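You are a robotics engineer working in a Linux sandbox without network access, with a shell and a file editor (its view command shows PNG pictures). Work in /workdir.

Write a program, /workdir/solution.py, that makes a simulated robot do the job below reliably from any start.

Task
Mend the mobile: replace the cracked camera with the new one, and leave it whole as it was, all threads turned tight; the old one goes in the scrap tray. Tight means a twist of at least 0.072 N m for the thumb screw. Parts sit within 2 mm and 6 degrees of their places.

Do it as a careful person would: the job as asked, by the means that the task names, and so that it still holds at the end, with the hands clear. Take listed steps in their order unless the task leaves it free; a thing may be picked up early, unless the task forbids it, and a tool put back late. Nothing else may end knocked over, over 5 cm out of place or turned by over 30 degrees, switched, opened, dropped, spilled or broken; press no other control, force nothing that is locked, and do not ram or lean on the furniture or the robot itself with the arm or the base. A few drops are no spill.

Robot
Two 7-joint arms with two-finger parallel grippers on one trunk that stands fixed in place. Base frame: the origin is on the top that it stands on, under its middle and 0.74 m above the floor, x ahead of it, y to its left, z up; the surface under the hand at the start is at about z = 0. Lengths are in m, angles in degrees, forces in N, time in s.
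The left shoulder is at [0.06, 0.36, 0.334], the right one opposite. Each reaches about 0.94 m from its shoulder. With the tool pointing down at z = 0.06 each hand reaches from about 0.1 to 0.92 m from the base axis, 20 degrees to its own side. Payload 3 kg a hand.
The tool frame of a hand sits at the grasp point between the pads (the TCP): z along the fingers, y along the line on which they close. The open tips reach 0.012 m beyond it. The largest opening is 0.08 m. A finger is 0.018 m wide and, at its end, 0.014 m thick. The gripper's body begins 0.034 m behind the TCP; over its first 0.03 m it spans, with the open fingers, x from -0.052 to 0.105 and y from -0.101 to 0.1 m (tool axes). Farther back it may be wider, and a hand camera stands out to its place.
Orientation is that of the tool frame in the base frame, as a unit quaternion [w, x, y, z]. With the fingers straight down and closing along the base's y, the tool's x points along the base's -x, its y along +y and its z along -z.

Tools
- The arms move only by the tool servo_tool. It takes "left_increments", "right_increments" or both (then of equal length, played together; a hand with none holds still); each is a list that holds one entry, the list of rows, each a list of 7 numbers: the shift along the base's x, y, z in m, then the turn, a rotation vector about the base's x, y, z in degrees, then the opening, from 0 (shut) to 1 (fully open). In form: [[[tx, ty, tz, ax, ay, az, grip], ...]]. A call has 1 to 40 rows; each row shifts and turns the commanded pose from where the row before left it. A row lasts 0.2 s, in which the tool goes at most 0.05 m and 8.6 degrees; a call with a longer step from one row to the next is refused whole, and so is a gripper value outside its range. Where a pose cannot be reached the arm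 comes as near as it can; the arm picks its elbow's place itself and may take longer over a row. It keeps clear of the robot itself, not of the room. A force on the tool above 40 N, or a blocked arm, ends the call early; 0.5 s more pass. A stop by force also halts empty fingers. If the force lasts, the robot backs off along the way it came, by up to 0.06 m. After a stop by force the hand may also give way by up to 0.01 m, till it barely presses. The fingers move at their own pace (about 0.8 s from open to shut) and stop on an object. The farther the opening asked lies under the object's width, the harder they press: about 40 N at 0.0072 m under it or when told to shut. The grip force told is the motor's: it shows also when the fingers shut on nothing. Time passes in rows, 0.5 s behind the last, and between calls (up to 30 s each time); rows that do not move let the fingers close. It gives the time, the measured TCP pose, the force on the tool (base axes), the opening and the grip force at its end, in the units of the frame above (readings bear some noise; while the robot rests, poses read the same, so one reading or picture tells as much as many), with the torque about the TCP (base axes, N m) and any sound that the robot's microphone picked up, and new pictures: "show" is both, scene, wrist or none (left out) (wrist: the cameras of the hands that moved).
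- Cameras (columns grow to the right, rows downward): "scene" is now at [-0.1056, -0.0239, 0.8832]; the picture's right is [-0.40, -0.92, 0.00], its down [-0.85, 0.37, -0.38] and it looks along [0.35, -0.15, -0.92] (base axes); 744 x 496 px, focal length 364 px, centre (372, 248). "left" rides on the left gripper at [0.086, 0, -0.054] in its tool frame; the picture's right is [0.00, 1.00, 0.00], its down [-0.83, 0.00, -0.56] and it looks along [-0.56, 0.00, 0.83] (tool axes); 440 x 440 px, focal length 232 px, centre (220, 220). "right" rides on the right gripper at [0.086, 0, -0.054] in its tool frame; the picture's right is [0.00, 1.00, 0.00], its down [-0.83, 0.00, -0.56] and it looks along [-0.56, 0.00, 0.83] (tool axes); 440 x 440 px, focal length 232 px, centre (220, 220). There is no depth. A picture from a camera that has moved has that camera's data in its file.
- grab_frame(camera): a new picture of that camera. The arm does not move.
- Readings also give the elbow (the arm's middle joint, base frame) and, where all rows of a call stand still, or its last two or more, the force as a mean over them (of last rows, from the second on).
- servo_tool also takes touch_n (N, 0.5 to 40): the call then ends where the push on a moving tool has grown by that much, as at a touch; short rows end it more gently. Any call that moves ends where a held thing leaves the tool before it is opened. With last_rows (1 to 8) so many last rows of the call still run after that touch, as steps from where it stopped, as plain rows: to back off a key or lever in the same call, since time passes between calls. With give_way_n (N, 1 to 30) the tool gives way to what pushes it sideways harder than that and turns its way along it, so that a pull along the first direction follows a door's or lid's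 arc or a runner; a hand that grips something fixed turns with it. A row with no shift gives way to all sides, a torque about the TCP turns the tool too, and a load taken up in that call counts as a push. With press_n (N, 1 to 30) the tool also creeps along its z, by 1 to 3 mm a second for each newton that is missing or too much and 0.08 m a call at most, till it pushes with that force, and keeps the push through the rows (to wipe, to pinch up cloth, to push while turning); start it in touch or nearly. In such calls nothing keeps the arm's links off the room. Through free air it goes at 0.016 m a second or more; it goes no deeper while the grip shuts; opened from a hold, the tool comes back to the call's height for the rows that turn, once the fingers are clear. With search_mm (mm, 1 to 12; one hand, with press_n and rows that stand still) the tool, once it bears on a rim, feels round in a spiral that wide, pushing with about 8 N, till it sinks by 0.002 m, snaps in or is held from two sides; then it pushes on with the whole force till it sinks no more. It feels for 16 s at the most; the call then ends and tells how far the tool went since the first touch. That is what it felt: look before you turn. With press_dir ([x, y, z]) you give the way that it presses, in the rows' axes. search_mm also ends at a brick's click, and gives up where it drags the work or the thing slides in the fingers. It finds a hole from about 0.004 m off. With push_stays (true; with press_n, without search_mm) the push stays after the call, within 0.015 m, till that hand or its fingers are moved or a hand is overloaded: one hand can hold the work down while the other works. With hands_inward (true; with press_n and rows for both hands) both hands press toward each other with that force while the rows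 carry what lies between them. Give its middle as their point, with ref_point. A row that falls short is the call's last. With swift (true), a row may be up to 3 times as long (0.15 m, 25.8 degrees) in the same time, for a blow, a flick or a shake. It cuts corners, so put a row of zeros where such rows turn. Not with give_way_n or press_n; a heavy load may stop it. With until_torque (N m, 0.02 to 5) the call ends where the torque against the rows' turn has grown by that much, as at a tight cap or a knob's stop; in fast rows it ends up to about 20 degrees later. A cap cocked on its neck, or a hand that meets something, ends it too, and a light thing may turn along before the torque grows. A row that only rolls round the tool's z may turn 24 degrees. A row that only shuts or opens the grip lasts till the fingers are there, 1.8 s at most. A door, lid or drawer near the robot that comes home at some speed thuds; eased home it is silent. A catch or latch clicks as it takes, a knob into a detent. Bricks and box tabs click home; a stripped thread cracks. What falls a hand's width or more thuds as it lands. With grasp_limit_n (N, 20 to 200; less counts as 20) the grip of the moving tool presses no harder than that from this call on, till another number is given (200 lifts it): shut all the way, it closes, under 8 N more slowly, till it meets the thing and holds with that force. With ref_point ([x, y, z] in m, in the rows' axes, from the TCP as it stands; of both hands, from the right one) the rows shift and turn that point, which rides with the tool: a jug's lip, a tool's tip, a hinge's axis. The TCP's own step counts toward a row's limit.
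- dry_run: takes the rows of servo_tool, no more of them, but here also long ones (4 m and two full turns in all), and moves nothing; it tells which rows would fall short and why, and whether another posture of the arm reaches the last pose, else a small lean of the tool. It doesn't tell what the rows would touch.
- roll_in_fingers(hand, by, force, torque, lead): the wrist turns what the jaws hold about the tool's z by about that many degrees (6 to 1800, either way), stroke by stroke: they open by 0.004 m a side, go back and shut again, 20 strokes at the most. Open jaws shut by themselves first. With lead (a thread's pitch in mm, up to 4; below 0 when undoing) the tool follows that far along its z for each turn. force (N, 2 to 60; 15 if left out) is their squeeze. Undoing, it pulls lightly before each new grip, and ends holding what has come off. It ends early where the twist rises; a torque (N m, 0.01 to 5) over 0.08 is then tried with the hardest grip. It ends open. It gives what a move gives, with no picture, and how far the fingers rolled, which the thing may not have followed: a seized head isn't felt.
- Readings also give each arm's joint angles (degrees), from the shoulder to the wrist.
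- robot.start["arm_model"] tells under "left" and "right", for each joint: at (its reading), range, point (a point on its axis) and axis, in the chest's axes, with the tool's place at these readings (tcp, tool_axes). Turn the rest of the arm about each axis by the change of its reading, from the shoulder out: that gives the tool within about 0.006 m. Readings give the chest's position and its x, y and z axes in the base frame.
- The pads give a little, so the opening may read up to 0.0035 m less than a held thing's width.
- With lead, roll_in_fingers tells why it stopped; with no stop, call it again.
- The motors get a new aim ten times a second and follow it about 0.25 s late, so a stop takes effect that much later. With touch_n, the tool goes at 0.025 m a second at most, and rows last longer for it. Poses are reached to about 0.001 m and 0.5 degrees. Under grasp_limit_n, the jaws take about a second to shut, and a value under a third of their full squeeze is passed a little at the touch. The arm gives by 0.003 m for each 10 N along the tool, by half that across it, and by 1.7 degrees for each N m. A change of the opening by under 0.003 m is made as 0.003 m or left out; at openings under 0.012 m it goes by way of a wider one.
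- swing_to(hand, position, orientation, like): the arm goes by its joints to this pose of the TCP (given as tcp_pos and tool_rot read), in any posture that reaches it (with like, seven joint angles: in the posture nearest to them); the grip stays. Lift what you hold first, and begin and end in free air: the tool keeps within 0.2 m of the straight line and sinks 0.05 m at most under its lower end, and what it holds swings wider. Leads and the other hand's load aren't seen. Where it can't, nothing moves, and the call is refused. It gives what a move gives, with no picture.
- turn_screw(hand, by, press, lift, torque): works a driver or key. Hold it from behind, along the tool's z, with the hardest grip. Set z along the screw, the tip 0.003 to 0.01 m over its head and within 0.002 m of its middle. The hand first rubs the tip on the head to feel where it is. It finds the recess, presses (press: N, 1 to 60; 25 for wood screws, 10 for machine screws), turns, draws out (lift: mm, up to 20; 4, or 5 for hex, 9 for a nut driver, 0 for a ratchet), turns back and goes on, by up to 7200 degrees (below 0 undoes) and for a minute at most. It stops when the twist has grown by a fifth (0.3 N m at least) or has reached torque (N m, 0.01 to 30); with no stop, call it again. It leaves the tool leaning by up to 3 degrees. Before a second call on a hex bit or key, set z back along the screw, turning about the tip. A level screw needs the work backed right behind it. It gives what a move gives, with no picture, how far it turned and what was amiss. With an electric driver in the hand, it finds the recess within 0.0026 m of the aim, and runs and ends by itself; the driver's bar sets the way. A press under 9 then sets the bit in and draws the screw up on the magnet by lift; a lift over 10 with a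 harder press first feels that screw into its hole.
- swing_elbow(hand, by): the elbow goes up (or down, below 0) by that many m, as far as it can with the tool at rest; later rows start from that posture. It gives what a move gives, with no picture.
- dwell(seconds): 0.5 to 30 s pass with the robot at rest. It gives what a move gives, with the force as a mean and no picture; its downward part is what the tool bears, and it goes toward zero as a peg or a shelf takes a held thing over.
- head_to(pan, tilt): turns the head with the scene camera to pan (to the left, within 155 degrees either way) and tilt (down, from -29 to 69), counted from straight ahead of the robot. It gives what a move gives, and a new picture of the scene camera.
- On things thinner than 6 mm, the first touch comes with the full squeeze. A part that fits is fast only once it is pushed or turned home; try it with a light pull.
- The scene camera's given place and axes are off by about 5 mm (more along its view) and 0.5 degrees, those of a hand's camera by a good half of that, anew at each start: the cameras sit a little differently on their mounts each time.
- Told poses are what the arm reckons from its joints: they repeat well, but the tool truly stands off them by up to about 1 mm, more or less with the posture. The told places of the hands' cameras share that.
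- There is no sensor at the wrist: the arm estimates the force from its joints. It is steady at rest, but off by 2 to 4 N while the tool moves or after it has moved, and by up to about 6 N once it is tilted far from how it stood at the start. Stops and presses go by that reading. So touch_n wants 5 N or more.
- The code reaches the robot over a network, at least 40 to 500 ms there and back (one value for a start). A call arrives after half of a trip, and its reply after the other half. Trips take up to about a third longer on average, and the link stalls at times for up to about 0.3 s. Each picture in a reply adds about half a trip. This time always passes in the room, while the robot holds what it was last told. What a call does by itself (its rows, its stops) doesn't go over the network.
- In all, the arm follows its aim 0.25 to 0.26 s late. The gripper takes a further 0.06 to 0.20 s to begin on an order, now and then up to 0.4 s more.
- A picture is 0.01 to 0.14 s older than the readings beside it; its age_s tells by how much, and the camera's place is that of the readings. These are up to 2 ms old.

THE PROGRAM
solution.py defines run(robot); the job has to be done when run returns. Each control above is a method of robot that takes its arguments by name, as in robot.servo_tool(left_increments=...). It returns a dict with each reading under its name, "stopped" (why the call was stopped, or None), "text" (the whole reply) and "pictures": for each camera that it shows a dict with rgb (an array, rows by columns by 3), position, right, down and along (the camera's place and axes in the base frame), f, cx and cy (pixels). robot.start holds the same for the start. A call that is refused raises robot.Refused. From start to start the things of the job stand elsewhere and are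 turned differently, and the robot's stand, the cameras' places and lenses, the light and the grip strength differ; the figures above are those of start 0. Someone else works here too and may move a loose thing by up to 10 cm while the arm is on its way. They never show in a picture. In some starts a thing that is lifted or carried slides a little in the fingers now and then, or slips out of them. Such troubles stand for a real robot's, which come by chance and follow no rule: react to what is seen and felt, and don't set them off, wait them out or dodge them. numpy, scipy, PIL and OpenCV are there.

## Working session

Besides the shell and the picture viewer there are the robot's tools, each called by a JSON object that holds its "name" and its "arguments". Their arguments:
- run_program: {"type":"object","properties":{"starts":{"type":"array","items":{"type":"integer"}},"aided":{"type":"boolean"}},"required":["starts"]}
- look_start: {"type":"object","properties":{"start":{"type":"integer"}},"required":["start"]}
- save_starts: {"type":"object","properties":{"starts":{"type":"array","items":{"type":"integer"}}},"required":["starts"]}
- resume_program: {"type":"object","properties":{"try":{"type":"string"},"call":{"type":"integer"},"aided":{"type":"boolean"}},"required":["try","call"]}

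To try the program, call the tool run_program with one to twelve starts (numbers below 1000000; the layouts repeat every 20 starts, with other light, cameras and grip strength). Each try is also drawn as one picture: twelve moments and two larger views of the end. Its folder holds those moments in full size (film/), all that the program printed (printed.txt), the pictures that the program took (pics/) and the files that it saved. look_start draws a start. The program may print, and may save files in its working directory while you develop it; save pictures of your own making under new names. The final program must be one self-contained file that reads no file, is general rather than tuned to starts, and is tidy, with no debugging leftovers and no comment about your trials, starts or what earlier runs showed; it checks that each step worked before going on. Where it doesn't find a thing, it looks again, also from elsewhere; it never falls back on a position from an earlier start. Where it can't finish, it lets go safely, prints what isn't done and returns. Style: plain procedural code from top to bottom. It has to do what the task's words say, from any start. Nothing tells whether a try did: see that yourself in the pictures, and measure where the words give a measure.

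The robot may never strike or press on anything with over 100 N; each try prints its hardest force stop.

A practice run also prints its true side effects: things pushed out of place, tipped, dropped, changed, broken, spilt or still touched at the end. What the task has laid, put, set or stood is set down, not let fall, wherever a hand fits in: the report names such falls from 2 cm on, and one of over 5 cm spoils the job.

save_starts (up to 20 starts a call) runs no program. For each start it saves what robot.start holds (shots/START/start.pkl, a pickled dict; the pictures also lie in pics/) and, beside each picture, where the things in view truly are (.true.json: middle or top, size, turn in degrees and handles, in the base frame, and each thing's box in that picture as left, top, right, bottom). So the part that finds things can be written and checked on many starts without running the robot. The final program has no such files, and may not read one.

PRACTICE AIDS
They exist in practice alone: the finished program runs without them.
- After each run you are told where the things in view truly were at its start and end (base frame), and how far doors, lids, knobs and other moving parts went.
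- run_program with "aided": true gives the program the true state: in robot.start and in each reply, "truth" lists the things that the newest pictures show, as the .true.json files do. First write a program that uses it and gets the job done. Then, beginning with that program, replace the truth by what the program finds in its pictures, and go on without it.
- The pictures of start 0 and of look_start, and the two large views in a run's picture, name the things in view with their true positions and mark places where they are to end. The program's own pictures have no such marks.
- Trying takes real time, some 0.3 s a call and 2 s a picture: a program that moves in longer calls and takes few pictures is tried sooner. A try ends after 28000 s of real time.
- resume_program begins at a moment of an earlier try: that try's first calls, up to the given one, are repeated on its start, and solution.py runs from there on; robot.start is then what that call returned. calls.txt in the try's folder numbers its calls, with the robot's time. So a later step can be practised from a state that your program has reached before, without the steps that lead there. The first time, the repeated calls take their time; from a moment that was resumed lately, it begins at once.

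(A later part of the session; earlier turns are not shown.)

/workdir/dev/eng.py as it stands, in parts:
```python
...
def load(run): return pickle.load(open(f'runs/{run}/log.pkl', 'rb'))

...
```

```bash
cd /workdir; cat src/c_job.py; cat src/hook.py; cat build.sh; ls runs dev
```

```text
# ---------------------------------------------------------------- the screws

def look_at_screw(job, side, yaw):
    """Looks from over a screw. Updates the mobile's pose, and returns the height of the head over the cover."""
    arm = job['right']
    for z, turn in ((TRAVEL_Z, 0), (TRAVEL_Z + 0.015, 90)):
        hole = job['mobile'] @ frame(side * SCREW_X)
        travel(job, arm, frame(*hole[:2, 3], z, yaw + turn), SCREW['opening'])
        view = look(arm)
        cover = find_near(view, COVER, job['mobile'], share=0.5)
        if cover is None or not is_closed(cover):
            continue
        job['mobile'] = job['cover'] = level(cover, COVER_Z)
        heads = [fit(view, SCREW, cover @ frame(side * SCREW_X, 0, height, yaw + turn - yaw_of(cover)), SCREW['free'])
                 for height in np.arange(0.008, 0.018, 0.0015)]
        head, seen = max(heads, key=lambda result: result[1])
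        if seen >= 0.55:
            return head[2, 3] - cover[2, 3]
    raise Unfinished('a thumb screw is not seen in its hole in the closed cover')


def is_closed(cover):
    return abs(cover[2, 3] - COVER_Z) < 0.001 and tilt_of(cover) < 1.2


def screw_yaw(job):
    """The heading, across the mobile, from which a screw is looked at."""
    return yaw_of(turned_like(job['mobile'] @ frame(yaw=90), frame(), 180))


def straddle_screw(job, side, height, way):
    """Puts the open fingers round a head of this height, with the wrist wound up for strokes that way."""
    arm, hole = job['right'], job['mobile'] @ frame(side * SCREW_X)
    hand = frame(*hole[:2, 3], COVER_Z + max(height + 0.0045, 0.013), easy_yaw(arm, hole) - 132 * way)
    reach(arm, level(hand, TRAVEL_Z), SCREW['opening'])
    reach(arm, raised(hand, 0.014))
    if not move(arm, hand, pace=0.004, touch_n=9):
        raise Unfinished('the fingers do not get round a thumb screw')


def strokes(arm, count, way, squeeze):
    """Turns a screw by strokes of 264 degrees, out (1) or in (-1), with the hand following its pitch."""
    for _ in range(count):
        inside = arm['pose'][2, 3] > COVER_Z + 0.0135 if way < 0 else arm['pose'][2, 3] < COVER_Z + 0.0175
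        climbs = np.diff(np.round(inside * way * PITCH / 15 * np.arange(12), 4))
        rows = ([[0, 0, 0, 0, 0, 0, 0]] + [[0, 0, climb, 0, 0, 24 * way, 0] for climb in climbs]
                + [[0, 0, 0, 0, 0, 0, SCREW['opening']]] + [[0, 0, 0, 0, 0, -24 * way, SCREW['opening']]] * 11)
        if not servo(arm, rows, grasp_limit_n=squeeze):
            set_grip(arm, SCREW['opening'])
            return


def comes_free(job):
    """Lifts the screw between the fingers a little, and sees whether the mobile stays behind."""
    arm = job['right']
    set_grip(arm, 0, grasp_limit_n=20)
    down, held = arm['pose'], grips(arm, SCREW)
    move(arm, raised(down, 0.0025), pace=0.001)
    cover = find_near(look(arm), COVER, job['mobile'], share=0.45)
    move(arm, down, pace=0.001)
    set_grip(arm, SCREW['opening'])
    return held and cover is not None and placed(cover, [[SCREW_X, 0, 0], [-SCREW_X, 0, 0]])[:, 2].max() < COVER_Z + 0.001


def undo_screws(job):
    """Turns both screws out of their threads. They stay in the cover's holes, where they cannot get lost."""
    arm = job['right']
    for side in (-1, 1):
        for count in (9, 3, 3, 6):
            height = look_at_screw(job, side, screw_yaw(job))
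            straddle_screw(job, side, height, 1)
            strokes(arm, count, 1, 200)
            if comes_free(job):
                break
        else:
            raise Unfinished('a thumb screw does not come out of its thread')


def tighten(arm):
    """Turns the screw between the fingers till it takes the twist, then once more till the pads slip on it."""
    reply = arm['robot'].roll_in_fingers(hand=arm['side'], by=720, force=20, torque=TWIST, lead=1000 * PITCH)
    arm['grip'] = SCREW['opening']
    if 'rose to the torque' not in (read(arm, reply) or ''):
        return False
    servo(arm, [[0, 0, 0, 0, 0, 0, 0]] + [[0, 0, 0, 0, 0, -8, 0]] * 4 + [[0, 0, 0, 0, 0, 0, SCREW['opening']]],
          grasp_limit_n=28)
    return True


def do_up_screws(job):
    arm = job['right']
    for side in (1, -1):
        height = look_at_screw(job, side, screw_yaw(job))
        for _ in range(TRIES):
            straddle_screw(job, side, height, -1)
            strokes(arm, int(np.clip(height - HEAD_HEIGHT + 0.001, 0, THREAD_LENGTH + 0.0002) / PITCH * 360 / 264), -1, 20)
            tight = tighten(arm)
            height = look_at_screw(job, side, screw_yaw(job))
            if tight and height < HEAD_HEIGHT + 0.001:
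                break
        else:
            raise Unfinished('a thumb screw does not get tight')


# ---------------------------------------------------------------- the steps of the job

def survey(job):
    """Finds the mat and the mobile with the head, and gauges both hand cameras on the mobile's cover."""
    for arm in (job['left'], job['right']):
        rise_to(arm, 0.36)
    for arm in (job['left'], job['right']):
        park(arm)
    for pan, tilt in ((0, 66), (-30, 62), (30, 62), (0, 50)):
        view = make_view(job['robot'].head_to(pan=pan, tilt=tilt)['pictures']['scene'])
        mats = patches(view, is_teal, frame(0.35, 0, MAT_Z), 0.06)
        covers = patches(view, is_yellow, level(mats[0][0], COVER_Z), 0.003) if mats else []
        if covers:
            break
    else:
        raise Unfinished('the mobile is not seen on a work mat')
    mat, length, width = mats[0]
    corners = placed(mat, [[x * length, y * width, 0] for x in (-0.5, 0.5) for y in (-0.5, 0.5)])
    job['back'] = corners[:, 0].max() + 0.04
    job['cover'] = covers[0][0]
    tray = spot(view, TRAY, mat)
    job['scrap tray'] = mat if tray is None else tray
    specks = [pose for pose, length, _ in patches(view, lambda rgb: ~is_teal(rgb), level(mat, 0.019), 0.00015)
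              if length < 0.035]
    job['new camera'] = specks[0] if specks else mat
    for arm in (job['left'], job['right']):
        gauge_camera(job, arm)
    job['cracked camera'] = job['mobile'] @ frame(POCKET_X, 0, POCKET_Z)


def gauge_camera(job, arm):
    """Looks at the cover from four sides to learn just how a hand's camera sits on its mount."""
    for z in (SEARCH_Z, SEARCH_Z + 0.04, SEARCH_Z + 0.08):
        travel(job, arm, frame(*job['cover'][:2, 3], z), 1.0)
        views = [look(arm)]
        cover = spot(views[0], COVER, job['cover'])
        if cover is None:
            continue
        for yaw, height in ((80, 0.08), (160, 0.07), (230, 0.1)):
            travel(job, arm, frame(*cover[:2, 3], height, yaw * arm['sign']))
            views.append(look(arm))
        result = calibrate(views, cover)
        if result is not None:
            arm['mount'], job['cover'] = result
            job['mobile'] = job['cover']
            return
    raise Unfinished(f"the {arm['side']} hand's camera does not see the mobile well")


def free_spot(job):
    """A bare place on the mat for the cover and the fingers round it, on the side away from the tray if there is one."""
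    arm, mobile, size = job['right'], job['mobile'], 0.002
    away = 1 if job['scrap tray'][1, 3] <= mobile[1, 3] else -1
    for side, margin in ((away, 0.018), (away, 0.006), (-away, 0.006)):
        middle = frame(0, 0.17 * side) @ level(mobile, MAT_Z)
        travel(job, arm, frame(middle[0, 3] + 0.03, middle[1, 3], SWING_Z), 1.0)
        view = look(arm)
        rgb, points, inside = from_above(view, view['rgb'], middle, 90, size)
        bare = cv2.medianBlur(np.uint8(inside & is_teal(rgb)), 3)
        footprint = np.ones((int((0.108 + 2 * margin) / size), int((0.132 + 2 * margin) / size)), np.uint8)
        spots = points[cv2.erode(bare, footprint, borderValue=0) > 0]
        spots = spots[(spots[:, 0] < job['back'] - 0.13) & (np.linalg.norm(spots - arm['shoulder'][:3, 3], axis=1) > 0.31)]
        if len(spots):
            x, y, _ = spots[np.linalg.norm(spots - middle[:3, 3], axis=1).argmin()]
            return frame(x, y, MAT_Z + COVER['height'], yaw_of(mobile))
    raise Unfinished('there is no room on the mat for the cover')


def take_off_cover(job):
    arm = job['right']
    for _ in range(TRIES):
        goal = free_spot(job)
        if inspect(job, arm, COVER) and take(job, arm, COVER):
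            set_down(job, arm, goal)
        seek(job, COVER)
        cover = job['cover']
        if abs(cover[2, 3] - goal[2, 3]) < 0.002 and tilt_of(cover) < 2 and apart(cover, goal) < 0.03:
            return
    raise Unfinished('the cover does not get onto the mat')


def look_inside(job, arm):
    """Looks into the open mobile and updates its pose."""
    for z, shift in ((0.09, 0.03), (0.11, 0.02), (0.11, 0.05)):
        hands = [level(job['mobile'] @ frame(yaw=yaw) @ frame(shift), z) for yaw in (0, 180)]
        travel(job, arm, max(hands, key=lambda hand: handiness(job, arm, hand)), 1.0)
        mobile = match(look(arm), OPEN_MOBILE, [job['mobile']])
        if mobile is not None:
            job['mobile'] = mobile
            return
    raise Unfinished('the open mobile does not look as it should')


def handier_way(job, arm, goal):
    """A goal for the held camera as it is or turned half round, whichever suits the arm."""
    return max(goal, goal @ frame(yaw=180), key=lambda pose: handiness(job, arm, pose))


def put_in_tray(job, arm):
    """Sets the held camera down in the middle of the tray, once the tray is seen to be still there."""
    for _ in range(TRIES):
        goal = handier_way(job, arm, job['scrap tray'] @ frame(z=arm['load']['height'], yaw=90))
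        if not carry(job, arm, goal @ frame(0.035)):
            return
        tray = spot(look(arm), TRAY, goal)
        if tray is not None and apart(tray, goal) < 0.016:
            set_down(job, arm, goal)
            return
        seek(job, TRAY)
    raise Unfinished('the scrap tray does not stay in sight')


def scrap_old_camera(job):
    park(job['right'])
    for _ in range(TRIES + 1):
        camera = seek(job, OLD_CAMERA)
        seek(job, TRAY)
        x, y, _ = placed(np.linalg.inv(job['scrap tray']), job['cracked camera'][:3, 3])
        if abs(x) < 0.042 and abs(y) < 0.03:
            return
        arm = arm_for(job, job['cracked camera'])
        if inspect(job, arm, camera) and take(job, arm, camera):
            put_in_tray(job, arm)
    raise Unfinished('the cracked camera does not get into the tray')


def roll_upright(job, arm):
    """Rolls the tumbled camera in the hand over its edges till its lens is up, and takes it again.

    This is done on the battery, where a leaning hand stays above all else. False if it was lost.
    """
    camera = arm['load']
    stage = turned_like(job['mobile'] @ frame(BATTERY_X, 0, BATTERY_Z, 90), frame(yaw=179), 180)
    heights = [camera['height']] + [ON_ITS_SIDE['height']] * (camera['period'] == 90)
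    near_face = arm['pose'] @ arm['in_hand'] @ frame(-0.0065, 0, -0.009, pitch=-90)
    way = 1 if len(heights) == 2 or shows_face(look(arm), NEW_CAMERA, near_face) else -1
    if not set_down(job, arm, stage @ frame(z=camera['height'])):
        return False
    before, after = (-20, 45)[::way]
    for height in heights:
        hand = stage @ frame(z=height / 2, pitch=before) @ frame(z=0.015)
        reach(arm, hand @ frame(z=0.025))
        move(arm, hand, pace=0.004, touch_n=9)
        set_grip(arm, 0, grasp_limit_n=30)
        hand = stage @ frame(-0.004 * way, pitch=after) @ frame(z=0.015)
        reach(arm, raised(arm['pose'], 0.008))
        reach(arm, raised(hand, 0.018))
        move(arm, raised(hand, 0.007), pace=0.0015, touch_n=7)
        release(arm, camera)
    job['new camera'] = stage @ frame(z=NEW_CAMERA['height'])
    reach(arm, job['new camera'] @ frame(z=NEW_CAMERA['hover']))
    return take(job, arm, NEW_CAMERA)


def spot_beside(job, arm):
    """A bare place on the mat beside the mobile, for the held camera."""
    goals = [level(job['mobile'] @ frame(x, y, 0, yaw), MAT_Z + NEW_CAMERA['height'])
             for y in (-0.075, 0.075) for x in (0, 0.03) for yaw in (0, 180)]
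    return max(goals, key=lambda goal: min(finger_room(job, goal, NEW_CAMERA['opening']), 0.01)
               + 0.1 * handiness(job, arm, goal))


def seat_new_camera(job):
    """Puts the new camera in its pocket. One that is not flat on the mat is first set down there."""
    for _ in range(2 * TRIES):
        camera = seek(job, NEW_CAMERA)
        arm = arm_for(job, job['new camera'])
        look_inside(job, arm)
        if not inspect(job, arm, camera):
            continue
        pose, pocket = job['new camera'], job['mobile'] @ frame(POCKET_X, 0, POCKET_Z)
        if camera is NEW_CAMERA and close_to(turned_like(pose, pocket, 90), pocket, 0.0015, 5):
            return
        if take(job, arm, camera) and (camera is NEW_CAMERA or roll_upright(job, arm)):
            ready = camera is NEW_CAMERA and tilt_of(pose) < 0.1 and pose[2, 3] < 0.02
            set_down(job, arm, handier_way(job, arm, pocket) if ready else spot_beside(job, arm))
    raise Unfinished('the new camera does not go into its pocket')


def put_on_cover(job):
    arm = job['right']
    for _ in range(TRIES):
        look_inside(job, arm)
        seek(job, COVER)
        if not inspect(job, arm, COVER):
            continue
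        if take(job, arm, COVER) and set_down(job, arm, job['mobile']):
            cover = find_near(look(arm), COVER, job['mobile'])
            if cover is not None and is_closed(cover) and close_to(cover, job['mobile'], 0.003, 3):
                job['mobile'] = job['cover'] = level(cover, COVER_Z)
                return
        seek(job, COVER)
        take_off_cover(job)
        seat_new_camera(job)
    raise Unfinished('the cover does not sit down on the mobile')


def withdraw(arm):
    """Sets down what a hand still holds, and takes the hand out of the way."""
    if arm['load'] is not None:
        move(arm, raised(arm['pose'], 0.015 - arm['pose'][2, 3]), pace=0.002, touch_n=7)
        release(arm, arm['load'])
    elif arm['grip'] == 0:
        set_grip(arm, SCREW['opening'])
    park(arm)


def run(robot):
    job = dict(robot=robot, left=make_arm(robot, 'left'), right=make_arm(robot, 'right'))
    steps = [('find the mobile', survey),
             ('undo the screws', undo_screws),
             ('take off the cover', take_off_cover),
             ('put the cracked camera in the scrap tray', scrap_old_camera),
             ('seat the new camera', seat_new_camera),
             ('put on the cover', put_on_cover),
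             ('tighten the screws', do_up_screws)]
    for done, (_, step) in enumerate(steps):
        try:
            step(job)
        except (Unfinished, robot.Refused) as reason:
            print(f"Stopped because {reason}. Not done: {', '.join(name for name, _ in steps[done:])}.")
            break
    else:
        print('The mobile is mended.')
    for arm in (job['left'], job['right']):
        try:
            withdraw(arm)
        except (Unfinished, robot.Refused) as reason:
            print(f"The {arm['side']} hand is not back in its place: {reason}.")


# ======== practice-only logging hook
import pickle as _pk, traceback as _tb, sys as _sys
_LOG, _S = [], dict(t=0, truth=None, out=open('trace.txt', 'w', buffering=1))
def _p(*a): print('%6.1f' % _S['t'], *a, file=_S['out'])
def _d(P):
    if P is None: return 'None'
    return '[%.1f %.1f %.1f | %.1f %.1f %.1f]' % (*(P[:3, 3] * 1000), *Rotation.from_matrix(P[:3, :3]).as_euler('ZYX', degrees=True))
def _who(n=2):
    f = _sys._getframe(n); out = []
    while f is not None and len(out) < 3:
        if f.f_code.co_name in _MINE: out.append(f.f_code.co_name)
        f = f.f_back
    return '<'.join(out)
_MINE = {k for k, v in list(globals().items()) if callable(v) and not k.startswith('_')} - {'servo', 'run'}
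class _Proxy:
    def __init__(s, r): s._r = r; s.start = r.start; s.Refused = r.Refused; s.n = 0
    def __getattr__(s, k):
        f = getattr(s._r, k)
        def g(**kw):
            r = f(**kw); s.n += 1
            _S['t'] = r.get('time_s', _S['t'])
            if r.get('pictures'): _S['truth'] = r.get('truth'); _S['pic'] = list(r['pictures'].values())[0]
            h = kw.get('hand') or ('left' if 'left_increments' in kw else 'right' if 'right_increments' in kw else None)
            if h:
                extra = [l for l in r['text'].split('\n') if not l.startswith(('left', 'right', 'time', 'chest', 'head', 'stopped', 'stops so'))]
                _p('  #%d' % s.n, _who(), h[0], r[h + '_tcp_pos'], 'w', r[h + '_gripper_width'], 'F', r[h + '_ft_force'], 'J', [round(j) for j in r[h + '_joint angles']], '!! ' + r['stopped'] if r['stopped'] else '', *(['>>'] + extra if extra else []))
            return r
        return g
_NAMES = {'cover': 'yellow back cover', 'open mobile': 'rugged mobile'}
def _true(name):
    return [(t['centre'][:2], t['foot_top_z'][1], t['yaw'], t['tilt']) for t in _S['truth'] or [] if t['name'] == _NAMES.get(name, name)]
_mv = make_view
def make_view(picture, tcp=None, mount=np.zeros(6)):
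    v = _mv(picture, tcp, mount); v['n'] = len(_LOG)
    _LOG.append(dict(tag=_who(), hand='-', pic=picture, pos=None if tcp is None else np.round(tcp, 4).tolist(), mount=mount, truth=_S['truth'], t=_S['t']))
    return v
_look = look
def look(arm):
    v = _look(arm); _LOG[-1].update(hand=arm['side'], H=arm['pose'], in_hand=arm['in_hand'], width=arm['width']); return v
_fit = fit
def fit(*a):
    r = _fit(*a); _S['share'] = max(_S.get('share', 0), r[1]); return r
def _wrap(name):
    f = globals()[name]
    def g(view, thing, *a, **k):
        _S['share'] = 0
        r = f(view, thing, *a, **k)
        if not (name == 'match' and _sys._getframe(1).f_code.co_name in ('find_near', 'spot', 'calibrate')):
            _p('v%d' % view['n'], name, _who(), thing['name'], _d(r), '%.2f' % _S['share'], 'true', _true(thing['name']))
        return r
    globals()[name] = g
for _n in ('match', 'spot', 'find_near'): _wrap(_n)
def _wrap2(name, show):
    f = globals()[name]
    def g(*a, **k):
        r = f(*a, **k); _p('=', name, show(r, *a)); return r
    globals()[name] = g
_wrap2('calibrate', lambda r, *a: r and (np.round(r[0][:3] * 1000, 1), np.round(np.degrees(r[0][3:]), 2), _d(r[1])))
_wrap2('look_at_screw', lambda r, *a: ('%.1f' % (r * 1000), _true('thumb screw')))
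_wrap2('comes_free', lambda r, *a: r)
_wrap2('check_load', lambda r, job, arm: (r, _d(arm['in_hand'])))
_wrap2('free_spot', lambda r, *a: _d(r))
_wrap2('inspect', lambda r, job, arm, thing: (r, thing.get('face'), thing['height'], _d(job[thing['name']])))
_wrap2('set_down', lambda r, job, arm, goal: (r, _d(goal)))
_run = run
def run(robot):
    try:
        _run(_Proxy(robot))
    except Exception:
        _tb.print_exc(file=_sys.stdout)
    finally:
        _pk.dump(_LOG, open('log.pkl', 'wb'))
#!/bin/sh
cd /workdir
cat src/a_see.py src/b_move.py src/c_job.py > src/final.py
if [ "$1" = final ]; then cp src/final.py solution.py; else cat src/final.py src/hook.py $2 > solution.py; fi
python3 -m py_compile solution.py && wc -l solution.py
dev:
all.pkl
ed.py
eng.py
geo.py
h.py
lib0.py
logm.py
m.png
m2.png
mont.py
sheet0.png
sheet1.png
skel.py
skel2.py
skel3.py
t1.py
t2.py
t3.py
t4.py
t5.py
t6.py
t7.py
t8.py
u.py
x_slide.py

runs:
002_start0
003_start0
004_start0
005_start0
006_start0
007_start0
008_start0
009_start0
010_start0
011_start0
012_start0
013_start0
014_start20
014_start21
014_start23
014_start28
014_start31
014_start34
015_start22
015_start25
015_start27
015_start30
016_start21
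016_start25
016_start29
016_start38
017_start22
017_start24
017_start25
017_start26
017_start27
017_start28
017_start30
017_start32
017_start33
017_start35
017_start36
017_start37
018_start25
019_start22
019_start24
019_start26
019_start27
019_start28
019_start30
019_start32
019_start33
```

```bash
cd /workdir; ./build.sh
```

```text
1042 solution.py
```

{"name": "run_program", "arguments": {"starts": [21], "aided": true}}

```text
start 21: the program ran to its end; ended at 417 s after 237 calls; force stops 0; side effects: none; picture: runs/020_start21/film.png
truly, at the start (base frame, m): new camera middle [0.162, -0.102, 0.013], turned -5.0 degrees; yellow back cover middle [0.295, 0.08, 0.023], turned -90.0 degrees; scrap top [0.254, -0.112, 0.01], turned -114.0 degrees; rugged mobile leaflet middle [0.578, 0.106, 0.133], turned -89.0 degrees; scrap tray middle [0.254, -0.112, 0.017], turned -114.0 degrees; teal work mat middle [0.31, 0.08, 0.008], turned -90.0 degrees; rugged mobile middle [0.295, 0.08, 0.018], turned -90.0 degrees
truly, at the end (base frame, m): thick phone battery middle [0.296, 0.099, 0.021], turned -89.0 degrees; new camera middle [0.295, 0.047, 0.022], turned 92.0 degrees; yellow back cover middle [0.295, 0.081, 0.024], turned -89.0 degrees; cracked camera middle [0.253, -0.113, 0.017], turned -24.0 degrees; scrap top [0.254, -0.112, 0.01], turned -113.0 degrees
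Stopped because a thumb screw is not seen in its hole in the closed cover. Not done: tighten the screws.
```

View /workdir/runs/020_start21/film.png

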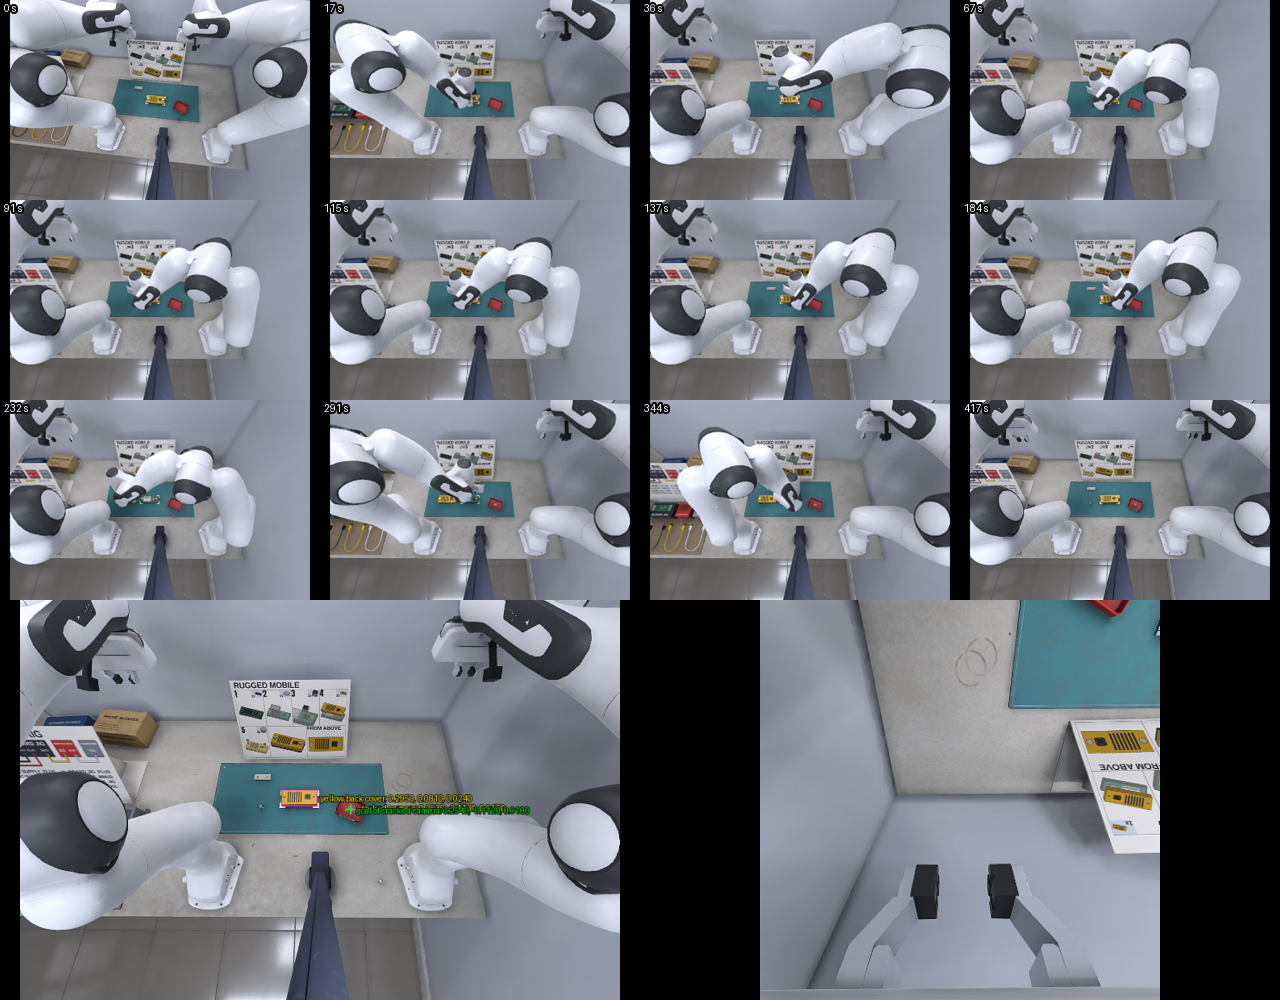

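```bash
cd /workdir; grep -v "^ *[0-9.]*   #" runs/020_start21/trace.txt | cut -c1-220; grep '!!' runs/020_start21/trace.txt | cut -c1-250
```

```text
   6.4 v0 spot survey scrap tray [249.1 -112.9 10.0 | 66.0 0.0 0.0] 0.00 true []
  11.5 v1 spot gauge_camera<survey cover [294.6 80.9 31.8 | -89.6 -0.2 -0.1] 1.00 true [([0.295, 0.08], 0.032, -90.0, 0)]
  26.4 = calibrate (array([-0.9,  0.1,  0.1]), array([-0.09,  0.23, -0.05]), '[294.9 80.6 32.0 | -89.4 0.0 0.0]')
  38.3 v5 spot gauge_camera<survey cover [294.5 81.0 35.3 | -90.1 -0.4 0.1] 1.00 true [([0.295, 0.08], 0.032, -90.0, 0)]
  54.1 = calibrate (array([-2.1, -1.6,  3.3]), array([-0.14,  0.32,  0.2 ]), '[295.4 80.0 32.0 | -90.1 0.0 0.0]')
  62.4 v9 find_near look_at_screw<undo_screws cover [295.4 80.3 32.2 | -90.0 0.1 0.2] 0.91 true [([0.295, 0.08], 0.032, -90.0, 0)]
  62.4 = look_at_screw ('8.6', [([0.295, 0.136], 0.041, -90.0, 0), ([0.295, 0.025], 0.041, -90.0, 0)])
 124.8 v10 find_near comes_free<undo_screws cover [295.2 80.3 32.3 | -89.4 0.1 0.1] 0.70 true [([0.295, 0.08], 0.032, -89.0, 0)]
 128.5 = comes_free True
 131.9 v11 find_near look_at_screw<undo_screws cover [295.6 80.1 31.9 | -89.5 0.0 0.1] 0.91 true [([0.295, 0.08], 0.032, -89.0, 0)]
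 131.9 = look_at_screw ('8.6', [([0.294, 0.135], 0.045, 105.0, 0), ([0.296, 0.025], 0.041, -89.0, 0)])
 193.7 v12 find_near comes_free<undo_screws cover [294.9 80.7 31.8 | -89.5 -0.1 0.2] 0.71 true [([0.295, 0.081], 0.032, -89.0, 0)]
 196.8 = comes_free True
 202.9 = free_spot [295.6 250.1 23.0 | -89.5 0.0 0.0]
 207.3 v14 find_near inspect<take_off_cover cover [295.1 80.9 32.1 | -89.5 0.1 0.1] 0.94 true [([0.295, 0.081], 0.032, -89.0, 0)]
 207.3 = inspect (True, None, 0.017, '[295.1 80.9 32.1 | -89.5 0.1 0.1]')
 216.3 v15 find_near check_load<take<take_off_cover cover [295.0 80.2 56.9 | -89.7 0.2 0.1] 0.91 true [([0.295, 0.08], 0.057, -90.0, 0)]
 216.3 = check_load (True, '[-0.5 0.1 0.4 | -179.8 -0.1 0.2]')
 221.9 v16 find_near check_load<carry<set_down cover [295.4 250.4 57.3 | -89.6 0.1 0.1] 0.81 true [([0.295, 0.25], 0.057, -90.0, 0)]
 221.9 = check_load (True, '[-0.5 0.0 0.4 | -179.8 -0.0 0.3]')
 231.8 = set_down (True, '[295.6 250.1 23.0 | -89.5 0.0 0.0]')
 234.4 v17 spot seek<take_off_cover cover [296.3 250.3 23.3 | -89.2 0.0 -0.1] 0.99 true [([0.296, 0.25], 0.023, -89.0, 0)]
 244.8 v18 spot seek<scrap_old_camera cracked camera [295.9 50.2 32.3 | -88.8 -2.3 0.5] 0.79 true [([0.295, 0.048], 0.028, -90.0, 0)]
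 248.1 v19 spot seek<scrap_old_camera scrap tray [254.0 -111.8 10.0 | 66.0 0.0 0.0] 0.00 true [([0.254, -0.112], 0.028, -114.0, 0)]
 251.9 v20 find_near inspect<scrap_old_camera cracked camera [295.3 49.7 29.6 | -89.2 1.7 -0.1] 0.85 true [([0.295, 0.048], 0.028, -90.0, 0)]
 254.3 v21 find_near inspect<scrap_old_camera cracked camera [295.3 48.9 28.9 | -88.8 -2.5 0.1] 0.85 true [([0.295, 0.048], 0.028, -90.0, 0)]
 254.3 = inspect (True, 'cracks', 0.013, '[295.3 48.5 28.0 | -88.9 0.0 0.0]')
 261.5 = check_load (True, '[-0.4 0.0 -3.3 | 0.0 0.0 0.0]')
 265.1 = check_load (True, '[-0.4 0.0 -3.3 | 0.0 0.0 0.0]')
 266.2 v22 spot put_in_tray<scrap_old_camera scrap tray [264.1 -116.3 10.0 | 66.0 0.0 0.0] 0.00 true [([0.254, -0.112], 0.028, -114.0, 0)]
 268.6 = check_load (True, '[-0.4 0.0 -3.3 | 0.0 0.0 0.0]')
 276.5 = set_down (True, '[254.0 -111.8 23.0 | -24.0 0.0 0.0]')
 281.7 v23 spot seek<scrap_old_camera cracked camera [253.7 -112.1 23.1 | -23.2 0.1 -5.7] 0.88 true [([0.253, -0.113], 0.023, -24.0, 0)]
 284.1 v24 spot seek<scrap_old_camera scrap tray [254.4 -110.9 10.0 | 66.0 0.0 0.0] 0.00 true [([0.254, -0.112], 0.028, -113.0, 0)]
 287.1 v25 spot seek<seat_new_camera new camera None 0.62 true [([0.162, -0.102], 0.019, -5.0, 0)]
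 292.0 v26 spot seek<seat_new_camera new camera None 0.58 true [([0.162, -0.102], 0.019, -5.0, 0)]
 295.5 v27 spot seek<seat_new_camera new camera None 0.52 true [([0.162, -0.102], 0.019, -5.0, 0)]
 300.3 v28 spot seek<seat_new_camera new camera None 0.62 true [([0.162, -0.102], 0.019, -5.0, 0)]
 305.6 v29 spot seek<seat_new_camera new camera None 0.88 true [([0.162, -0.102], 0.019, -5.0, 0)]
 309.9 v30 spot seek<seat_new_camera new camera None 0.73 true [([0.162, -0.102], 0.019, -5.0, 0)]
 314.9 v31 spot seek<seat_new_camera new camera [166.0 -97.8 24.7 | -5.0 -1.4 1.6] 0.79 true [([0.162, -0.102], 0.019, -5.0, 0)]
 318.1 v32 match look_inside<seat_new_camera open mobile [294.8 81.0 32.0 | -88.9 0.0 0.0] 0.93 true [([0.295, 0.081], 0.029, -90.0, 0)]
 323.4 v33 find_near inspect<seat_new_camera new camera [163.3 -101.7 19.6 | -4.7 -2.4 1.2] 0.87 true [([0.162, -0.102], 0.019, -5.0, 0)]
 325.8 v34 find_near inspect<seat_new_camera new camera [162.0 -101.2 18.5 | -4.6 -0.7 0.3] 0.87 true [([0.162, -0.102], 0.019, -5.0, 0)]
 325.8 = inspect (True, 'lens', 0.013, '[162.4 -101.2 19.0 | -4.5 0.0 0.0]')
 333.5 = check_load (True, '[0.3 0.0 -3.6 | 0.0 0.0 0.0]')
 337.6 = check_load (True, '[0.3 0.0 -3.6 | 0.0 0.0 0.0]')
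 345.0 = set_down (True, '[295.4 48.0 28.0 | -88.9 0.0 0.0]')
 348.2 v35 spot seek<seat_new_camera new camera [296.1 50.7 32.2 | -88.6 -1.8 1.0] 0.85 true [([0.295, 0.048], 0.028, 90.0, 0)]
 351.1 v36 match look_inside<seat_new_camera open mobile [294.7 81.0 32.0 | -88.9 0.0 0.0] 0.90 true [([0.295, 0.081], 0.029, -90.0, 0)]
 353.8 v37 find_near inspect<seat_new_camera new camera [295.5 49.7 29.3 | -88.8 -2.1 -0.3] 0.88 true [([0.295, 0.048], 0.028, 90.0, 0)]
 356.1 v38 find_near inspect<seat_new_camera new camera [295.6 49.4 29.0 | -88.6 -2.2 -0.1] 0.88 true [([0.295, 0.048], 0.028, 90.0, 0)]
 356.1 = inspect (True, 'lens', 0.013, '[295.6 48.8 28.0 | -88.6 0.0 0.0]')
 366.7 v39 match look_inside<put_on_cover open mobile [295.4 80.9 32.0 | -89.5 0.0 0.0] 0.75 true [([0.295, 0.081], 0.029, -90.0, 0)]
 369.5 v40 spot seek<put_on_cover cover [296.0 250.3 23.6 | -89.2 0.0 -0.1] 0.99 true [([0.296, 0.25], 0.023, -89.0, 0)]
 374.6 v41 find_near inspect<put_on_cover cover [296.1 250.1 23.2 | -89.2 0.1 0.0] 0.99 true [([0.296, 0.25], 0.023, -89.0, 0)]
 374.6 = inspect (True, None, 0.017, '[296.1 250.1 23.2 | -89.2 0.1 0.0]')
 385.7 v42 find_near check_load<take<put_on_cover cover [296.4 250.3 57.5 | -89.5 0.3 0.2] 0.80 true [([0.296, 0.25], 0.057, -89.0, 0)]
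 385.7 = check_load (True, '[-0.0 0.1 0.8 | -180.0 0.2 0.3]')
 391.5 v43 find_near check_load<carry<set_down cover [295.2 80.3 56.6 | -89.4 -0.2 0.2] 0.91 true [([0.295, 0.08], 0.057, -89.0, 0)]
 391.5 = check_load (True, '[-0.0 0.1 0.7 | -179.9 0.1 0.2]')
 400.2 = set_down (True, '[295.4 80.9 32.0 | -89.5 0.0 0.0]')
 401.3 v44 find_near put_on_cover cover [295.5 80.9 32.0 | -89.3 0.1 0.1] 0.97 true [([0.295, 0.081], 0.032, -89.0, 0)]
 406.5 v45 find_near look_at_screw<do_up_screws cover [295.7 80.8 31.9 | -89.3 -0.0 0.1] 0.94 true [([0.295, 0.081], 0.032, -89.0, 0)]
 411.9 v46 find_near look_at_screw<do_up_screws cover [295.8 80.9 32.1 | -89.4 0.1 0.2] 0.82 true [([0.295, 0.081], 0.032, -89.0, 0)]
 229.2   #101 move<set_down<take_off_cover r [0.296, 0.2508, 0.0225] w 0.0574 F [-0.2, 0.7, 0.6] J [68, 45, 1, 100, -1, 35, -21] !! stopped in row 25 (right hand): the force on the tool changed by as much as was asked; the commanded pose now lies on 
 274.2   #135 move<set_down<put_in_tray l [0.2544, -0.1118, 0.0262] w 0.0173 F [-1.1, 1.9, 0.0] J [82, 29, -12, 133, 17, 19, 32] !! stopped in row 21 (left hand): the force on the tool changed by as much as was asked; the commanded pose now lies on t
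 342.5   #184 move<set_down<seat_new_camera l [0.2955, 0.0483, 0.0331] w 0.0173 F [-0.5, 0.4, -0.6] J [67, 18, -10, 155, 20, 8, -50] !! stopped in row 17 (left hand): the force on the tool changed by as much as was asked; the commanded pose now lies 
 397.5   #225 move<set_down<put_on_cover r [0.2956, 0.081, 0.0316] w 0.0574 F [1.5, -0.4, -0.3] J [60, 27, 2, 135, -2, 18, -27] !! stopped in row 18 (right hand): the force on the tool changed by as much as was asked; the commanded pose now lies on t
```

```bash
cd /workdir; cat dev/logm.py dev/u.py; python3 dev/logm.py runs/020_start21/log.pkl 14 15 16 17 40 41 42 43 44 45 46; python3 - <<'E'
import pickle
L=pickle.load(open('/workdir/runs/020_start21/log.pkl','rb'))
for i,e in enumerate(L):
    t=[(x['centre'],x['foot_top_z'],x['tilt']) for x in e['truth'] or [] if x['name']=='thumb screw']
    print(i,e['t'],e['tag'],t)
E
```

```text
import pickle,sys,numpy as np
from PIL import Image, ImageDraw
def sheet(L,idx,out='dev/m.png',cols=4,scale=1.0,crop=None):
    ims=[]
    for i in idx:
        e=L[i]; im=Image.fromarray(np.asarray(e['pic']['rgb']).astype(np.uint8))
        if crop: im=im.crop(crop)
        im=im.resize((int(im.width*scale),int(im.height*scale)),Image.BICUBIC)
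        ImageDraw.Draw(im).text((3,3),'%d %s %s %s'%(i,e['tag'],e['hand'][0],e.get('pos')),fill=(255,255,0)); ims.append(im)
    w=max(i.width for i in ims);h=max(i.height for i in ims)
    M=Image.new('RGB',(w*cols,h*((len(ims)+cols-1)//cols)))
    for k,i in enumerate(ims): M.paste(i,((k%cols)*w,(k//cols)*h))
    M.save(out)
if __name__=='__main__':
    import argparse
    a=argparse.ArgumentParser();a.add_argument('log');a.add_argument('idx',nargs='*',type=int);a.add_argument('-c',type=int,default=4);a.add_argument('-s',type=float,default=1);a.add_argument('--crop',default=None)
    a=a.parse_args(); L=pickle.load(open(a.log,'rb'))
    if not a.idx: print(' | '.join('%d %s'%(i,e['tag']) for i,e in enumerate(L)))
    else: sheet(L,a.idx,cols=a.c,scale=a.s,crop=tuple(map(int,a.crop.split(','))) if a.crop else None)
import pickle,sys,glob
exec(open('/workdir/src/final.py').read())
from PIL import Image
np.set_printoptions(precision=2, suppress=True, linewidth=200)
_C={}
def L(run):
    if run not in _C: _C[run]=pickle.load(open(f'/workdir/runs/{run}/log.pkl','rb'))
    return _C[run]
def V(e): return make_view(e['pic'], None if e['pos'] is None else np.array(e['pos']), e['mount'])
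def T(e,name):
    r=[t for t in (e['truth'] or []) if t['name']==name]
    return r[0] if r else None
def desc(P):
    return None if P is None else np.r_[P[:3, 3] * 1000, Rotation.from_matrix(P[:3, :3]).as_euler('ZYX', degrees=True)]
def draw(v, items, scale=2, crop=None, gain=1.2, dots=True, rad=14):
    im = np.clip(v['rgb'][...,:3] ** (1 / 2.2) * 255 * gain, 0, 255).astype(np.uint8)
    im = cv2.resize(im, None, fx=scale, fy=scale, interpolation=cv2.INTER_CUBIC)
    for shape, pose in items:
        for u in project(v, placed(pose, shape['edges'][:, :3])):
            u = np.clip(u, -999, 999)
            if dots: cv2.circle(im, (int(((u[0] + 0.5) * scale - 0.5) * 16), int(((u[1] + 0.5) * scale - 0.5) * 16)), rad, (255, 0, 255), -1, cv2.LINE_AA, 4)
    if crop:
        cx,cy=(crop,crop) if np.isscalar(crop) else crop
        c = project(v, items[0][1][:3, 3]); c = np.clip(c, [cx,cy], [440-cx,440-cy]).astype(int)
        im = im[(c[1] - cy) * scale:(c[1] + cy) * scale, (c[0] - cx) * scale:(c[0] + cx) * scale]
    return np.ascontiguousarray(im)
def sheet(ims,cols,out='/workdir/dev/m.png',labels=None):
    h=max(i.shape[0] for i in ims); w=max(i.shape[1] for i in ims)
    M=np.zeros((h*((len(ims)+cols-1)//cols),w*cols,3),np.uint8)
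    for k,i in enumerate(ims):
        i=i.copy()
        if labels: cv2.putText(i,labels[k],(3,14),cv2.FONT_HERSHEY_SIMPLEX,0.5,(255,255,0),1,cv2.LINE_AA)
        M[(k//cols)*h:(k//cols)*h+i.shape[0],(k%cols)*w:(k%cols)*w+i.shape[1]]=i
    Image.fromarray(M).save(out)
0 6.4 survey []
1 11.5 look<look<gauge_camera [([0.295, 0.136, 0.032], [0.024, 0.041], 0), ([0.295, 0.025, 0.032], [0.024, 0.041], 0)]
2 16.8 look<look<gauge_camera [([0.295, 0.136, 0.032], [0.024, 0.041], 0), ([0.295, 0.025, 0.032], [0.024, 0.041], 0)]
3 21.9 look<look<gauge_camera [([0.295, 0.136, 0.032], [0.024, 0.041], 0), ([0.295, 0.025, 0.032], [0.024, 0.041], 0)]
4 26.4 look<look<gauge_camera [([0.295, 0.136, 0.032], [0.024, 0.041], 0), ([0.295, 0.025, 0.032], [0.024, 0.041], 0)]
5 38.3 look<look<gauge_camera [([0.295, 0.136, 0.032], [0.024, 0.041], 0), ([0.295, 0.025, 0.032], [0.024, 0.041], 0)]
6 44.5 look<look<gauge_camera [([0.295, 0.136, 0.032], [0.024, 0.041], 0), ([0.295, 0.025, 0.032], [0.024, 0.041], 0)]
7 49.5 look<look<gauge_camera [([0.295, 0.136, 0.032], [0.024, 0.041], 0), ([0.295, 0.025, 0.032], [0.024, 0.041], 0)]
8 54.1 look<look<gauge_camera [([0.295, 0.136, 0.032], [0.024, 0.041], 0), ([0.295, 0.025, 0.032], [0.024, 0.041], 0)]
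9 62.4 look<look<look_at_screw [([0.295, 0.136, 0.032], [0.024, 0.041], 0), ([0.295, 0.025, 0.032], [0.024, 0.041], 0)]
10 124.8 look<look<comes_free [([0.294, 0.135, 0.039], [0.031, 0.048], 0), ([0.296, 0.025, 0.032], [0.024, 0.041], 0)]
11 131.9 look<look<look_at_screw [([0.294, 0.135, 0.037], [0.028, 0.045], 0), ([0.296, 0.025, 0.032], [0.024, 0.041], 0)]
12 193.7 look<look<comes_free [([0.294, 0.136, 0.037], [0.028, 0.045], 0), ([0.295, 0.025, 0.039], [0.03, 0.047], 0)]
13 202.9 look<look<free_spot [([0.294, 0.136, 0.037], [0.028, 0.045], 0), ([0.295, 0.025, 0.037], [0.028, 0.045], 0)]
14 207.3 look<look<inspect [([0.294, 0.136, 0.037], [0.028, 0.045], 0), ([0.295, 0.025, 0.037], [0.028, 0.045], 0)]
15 216.3 look<look<check_load [([0.294, 0.136, 0.057], [0.049, 0.066], 0), ([0.295, 0.025, 0.057], [0.049, 0.066], 0)]
16 221.9 look<look<check_load [([0.294, 0.306, 0.057], [0.049, 0.066], 0), ([0.295, 0.195, 0.058], [0.049, 0.066], 0)]
17 234.4 look<look<look_over [([0.295, 0.306, 0.024], [0.015, 0.032], 0), ([0.296, 0.195, 0.024], [0.015, 0.032], 0)]
18 244.8 look<look<look_over [([0.295, 0.306, 0.024], [0.015, 0.032], 0), ([0.296, 0.195, 0.024], [0.015, 0.032], 0)]
19 248.1 look<look<look_over [([0.295, 0.306, 0.024], [0.015, 0.032], 0), ([0.296, 0.195, 0.024], [0.015, 0.032], 0)]
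20 251.9 look<look<inspect [([0.295, 0.306, 0.024], [0.015, 0.032], 0), ([0.296, 0.195, 0.024], [0.015, 0.032], 0)]
21 254.3 look<look<inspect [([0.295, 0.306, 0.024], [0.015, 0.032], 0), ([0.296, 0.195, 0.024], [0.015, 0.032], 0)]
22 266.2 look<look<put_in_tray [([0.295, 0.306, 0.024], [0.015, 0.032], 0), ([0.296, 0.195, 0.024], [0.015, 0.032], 0)]
23 281.7 look<look<look_over [([0.295, 0.306, 0.024], [0.015, 0.032], 0), ([0.296, 0.195, 0.024], [0.015, 0.032], 0)]
24 284.1 look<look<look_over [([0.295, 0.306, 0.024], [0.015, 0.032], 0), ([0.296, 0.195, 0.024], [0.015, 0.032], 0)]
25 287.1 look<look<look_over [([0.295, 0.306, 0.024], [0.015, 0.032], 0), ([0.296, 0.195, 0.024], [0.015, 0.032], 0)]
26 292.0 look<look<look_over [([0.295, 0.306, 0.024], [0.015, 0.032], 0), ([0.296, 0.195, 0.024], [0.015, 0.032], 0)]
27 295.5 look<look<look_over [([0.295, 0.306, 0.024], [0.015, 0.032], 0), ([0.296, 0.195, 0.024], [0.015, 0.032], 0)]
28 300.3 look<look<look_over [([0.295, 0.306, 0.024], [0.015, 0.032], 0), ([0.296, 0.195, 0.024], [0.015, 0.032], 0)]
29 305.6 look<look<look_over [([0.295, 0.306, 0.024], [0.015, 0.032], 0), ([0.296, 0.195, 0.024], [0.015, 0.032], 0)]
30 309.9 look<look<look_over [([0.295, 0.306, 0.024], [0.015, 0.032], 0), ([0.296, 0.195, 0.024], [0.015, 0.032], 0)]
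31 314.9 look<look<look_over [([0.295, 0.306, 0.024], [0.015, 0.032], 0), ([0.296, 0.195, 0.024], [0.015, 0.032], 0)]
32 318.1 look<look<look_inside [([0.295, 0.306, 0.024], [0.015, 0.032], 0), ([0.296, 0.195, 0.024], [0.015, 0.032], 0)]
33 323.4 look<look<inspect [([0.295, 0.306, 0.024], [0.015, 0.032], 0), ([0.296, 0.195, 0.024], [0.015, 0.032], 0)]
34 325.8 look<look<inspect [([0.295, 0.306, 0.024], [0.015, 0.032], 0), ([0.296, 0.195, 0.024], [0.015, 0.032], 0)]
35 348.2 look<look<look_over [([0.295, 0.306, 0.024], [0.015, 0.032], 0), ([0.296, 0.195, 0.024], [0.015, 0.032], 0)]
36 351.1 look<look<look_inside [([0.295, 0.306, 0.024], [0.015, 0.032], 0), ([0.296, 0.195, 0.024], [0.015, 0.032], 0)]
37 353.8 look<look<inspect [([0.295, 0.306, 0.024], [0.015, 0.032], 0), ([0.296, 0.195, 0.024], [0.015, 0.032], 0)]
38 356.1 look<look<inspect [([0.295, 0.306, 0.024], [0.015, 0.032], 0), ([0.296, 0.195, 0.024], [0.015, 0.032], 0)]
39 366.7 look<look<look_inside [([0.295, 0.306, 0.024], [0.015, 0.032], 0), ([0.296, 0.195, 0.024], [0.015, 0.032], 0)]
40 369.5 look<look<look_over [([0.295, 0.306, 0.024], [0.015, 0.032], 0), ([0.296, 0.195, 0.024], [0.015, 0.032], 0)]
41 374.6 look<look<inspect [([0.295, 0.306, 0.024], [0.015, 0.032], 0), ([0.296, 0.195, 0.024], [0.015, 0.032], 0)]
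42 385.7 look<look<check_load [([0.296, 0.306, 0.058], [0.049, 0.066], 0), ([0.297, 0.195, 0.058], [0.049, 0.066], 0)]
43 391.5 look<look<check_load [([0.294, 0.136, 0.057], [0.048, 0.065], 0), ([0.296, 0.025, 0.057], [0.049, 0.066], 0)]
44 401.3 look<look<put_on_cover [([0.261, 0.22, 0.013], [0.005, 0.022], 90)]
45 406.5 look<look<look_at_screw []
46 411.9 look<look<look_at_screw [([0.261, 0.22, 0.013], [0.005, 0.022], 90)]
```

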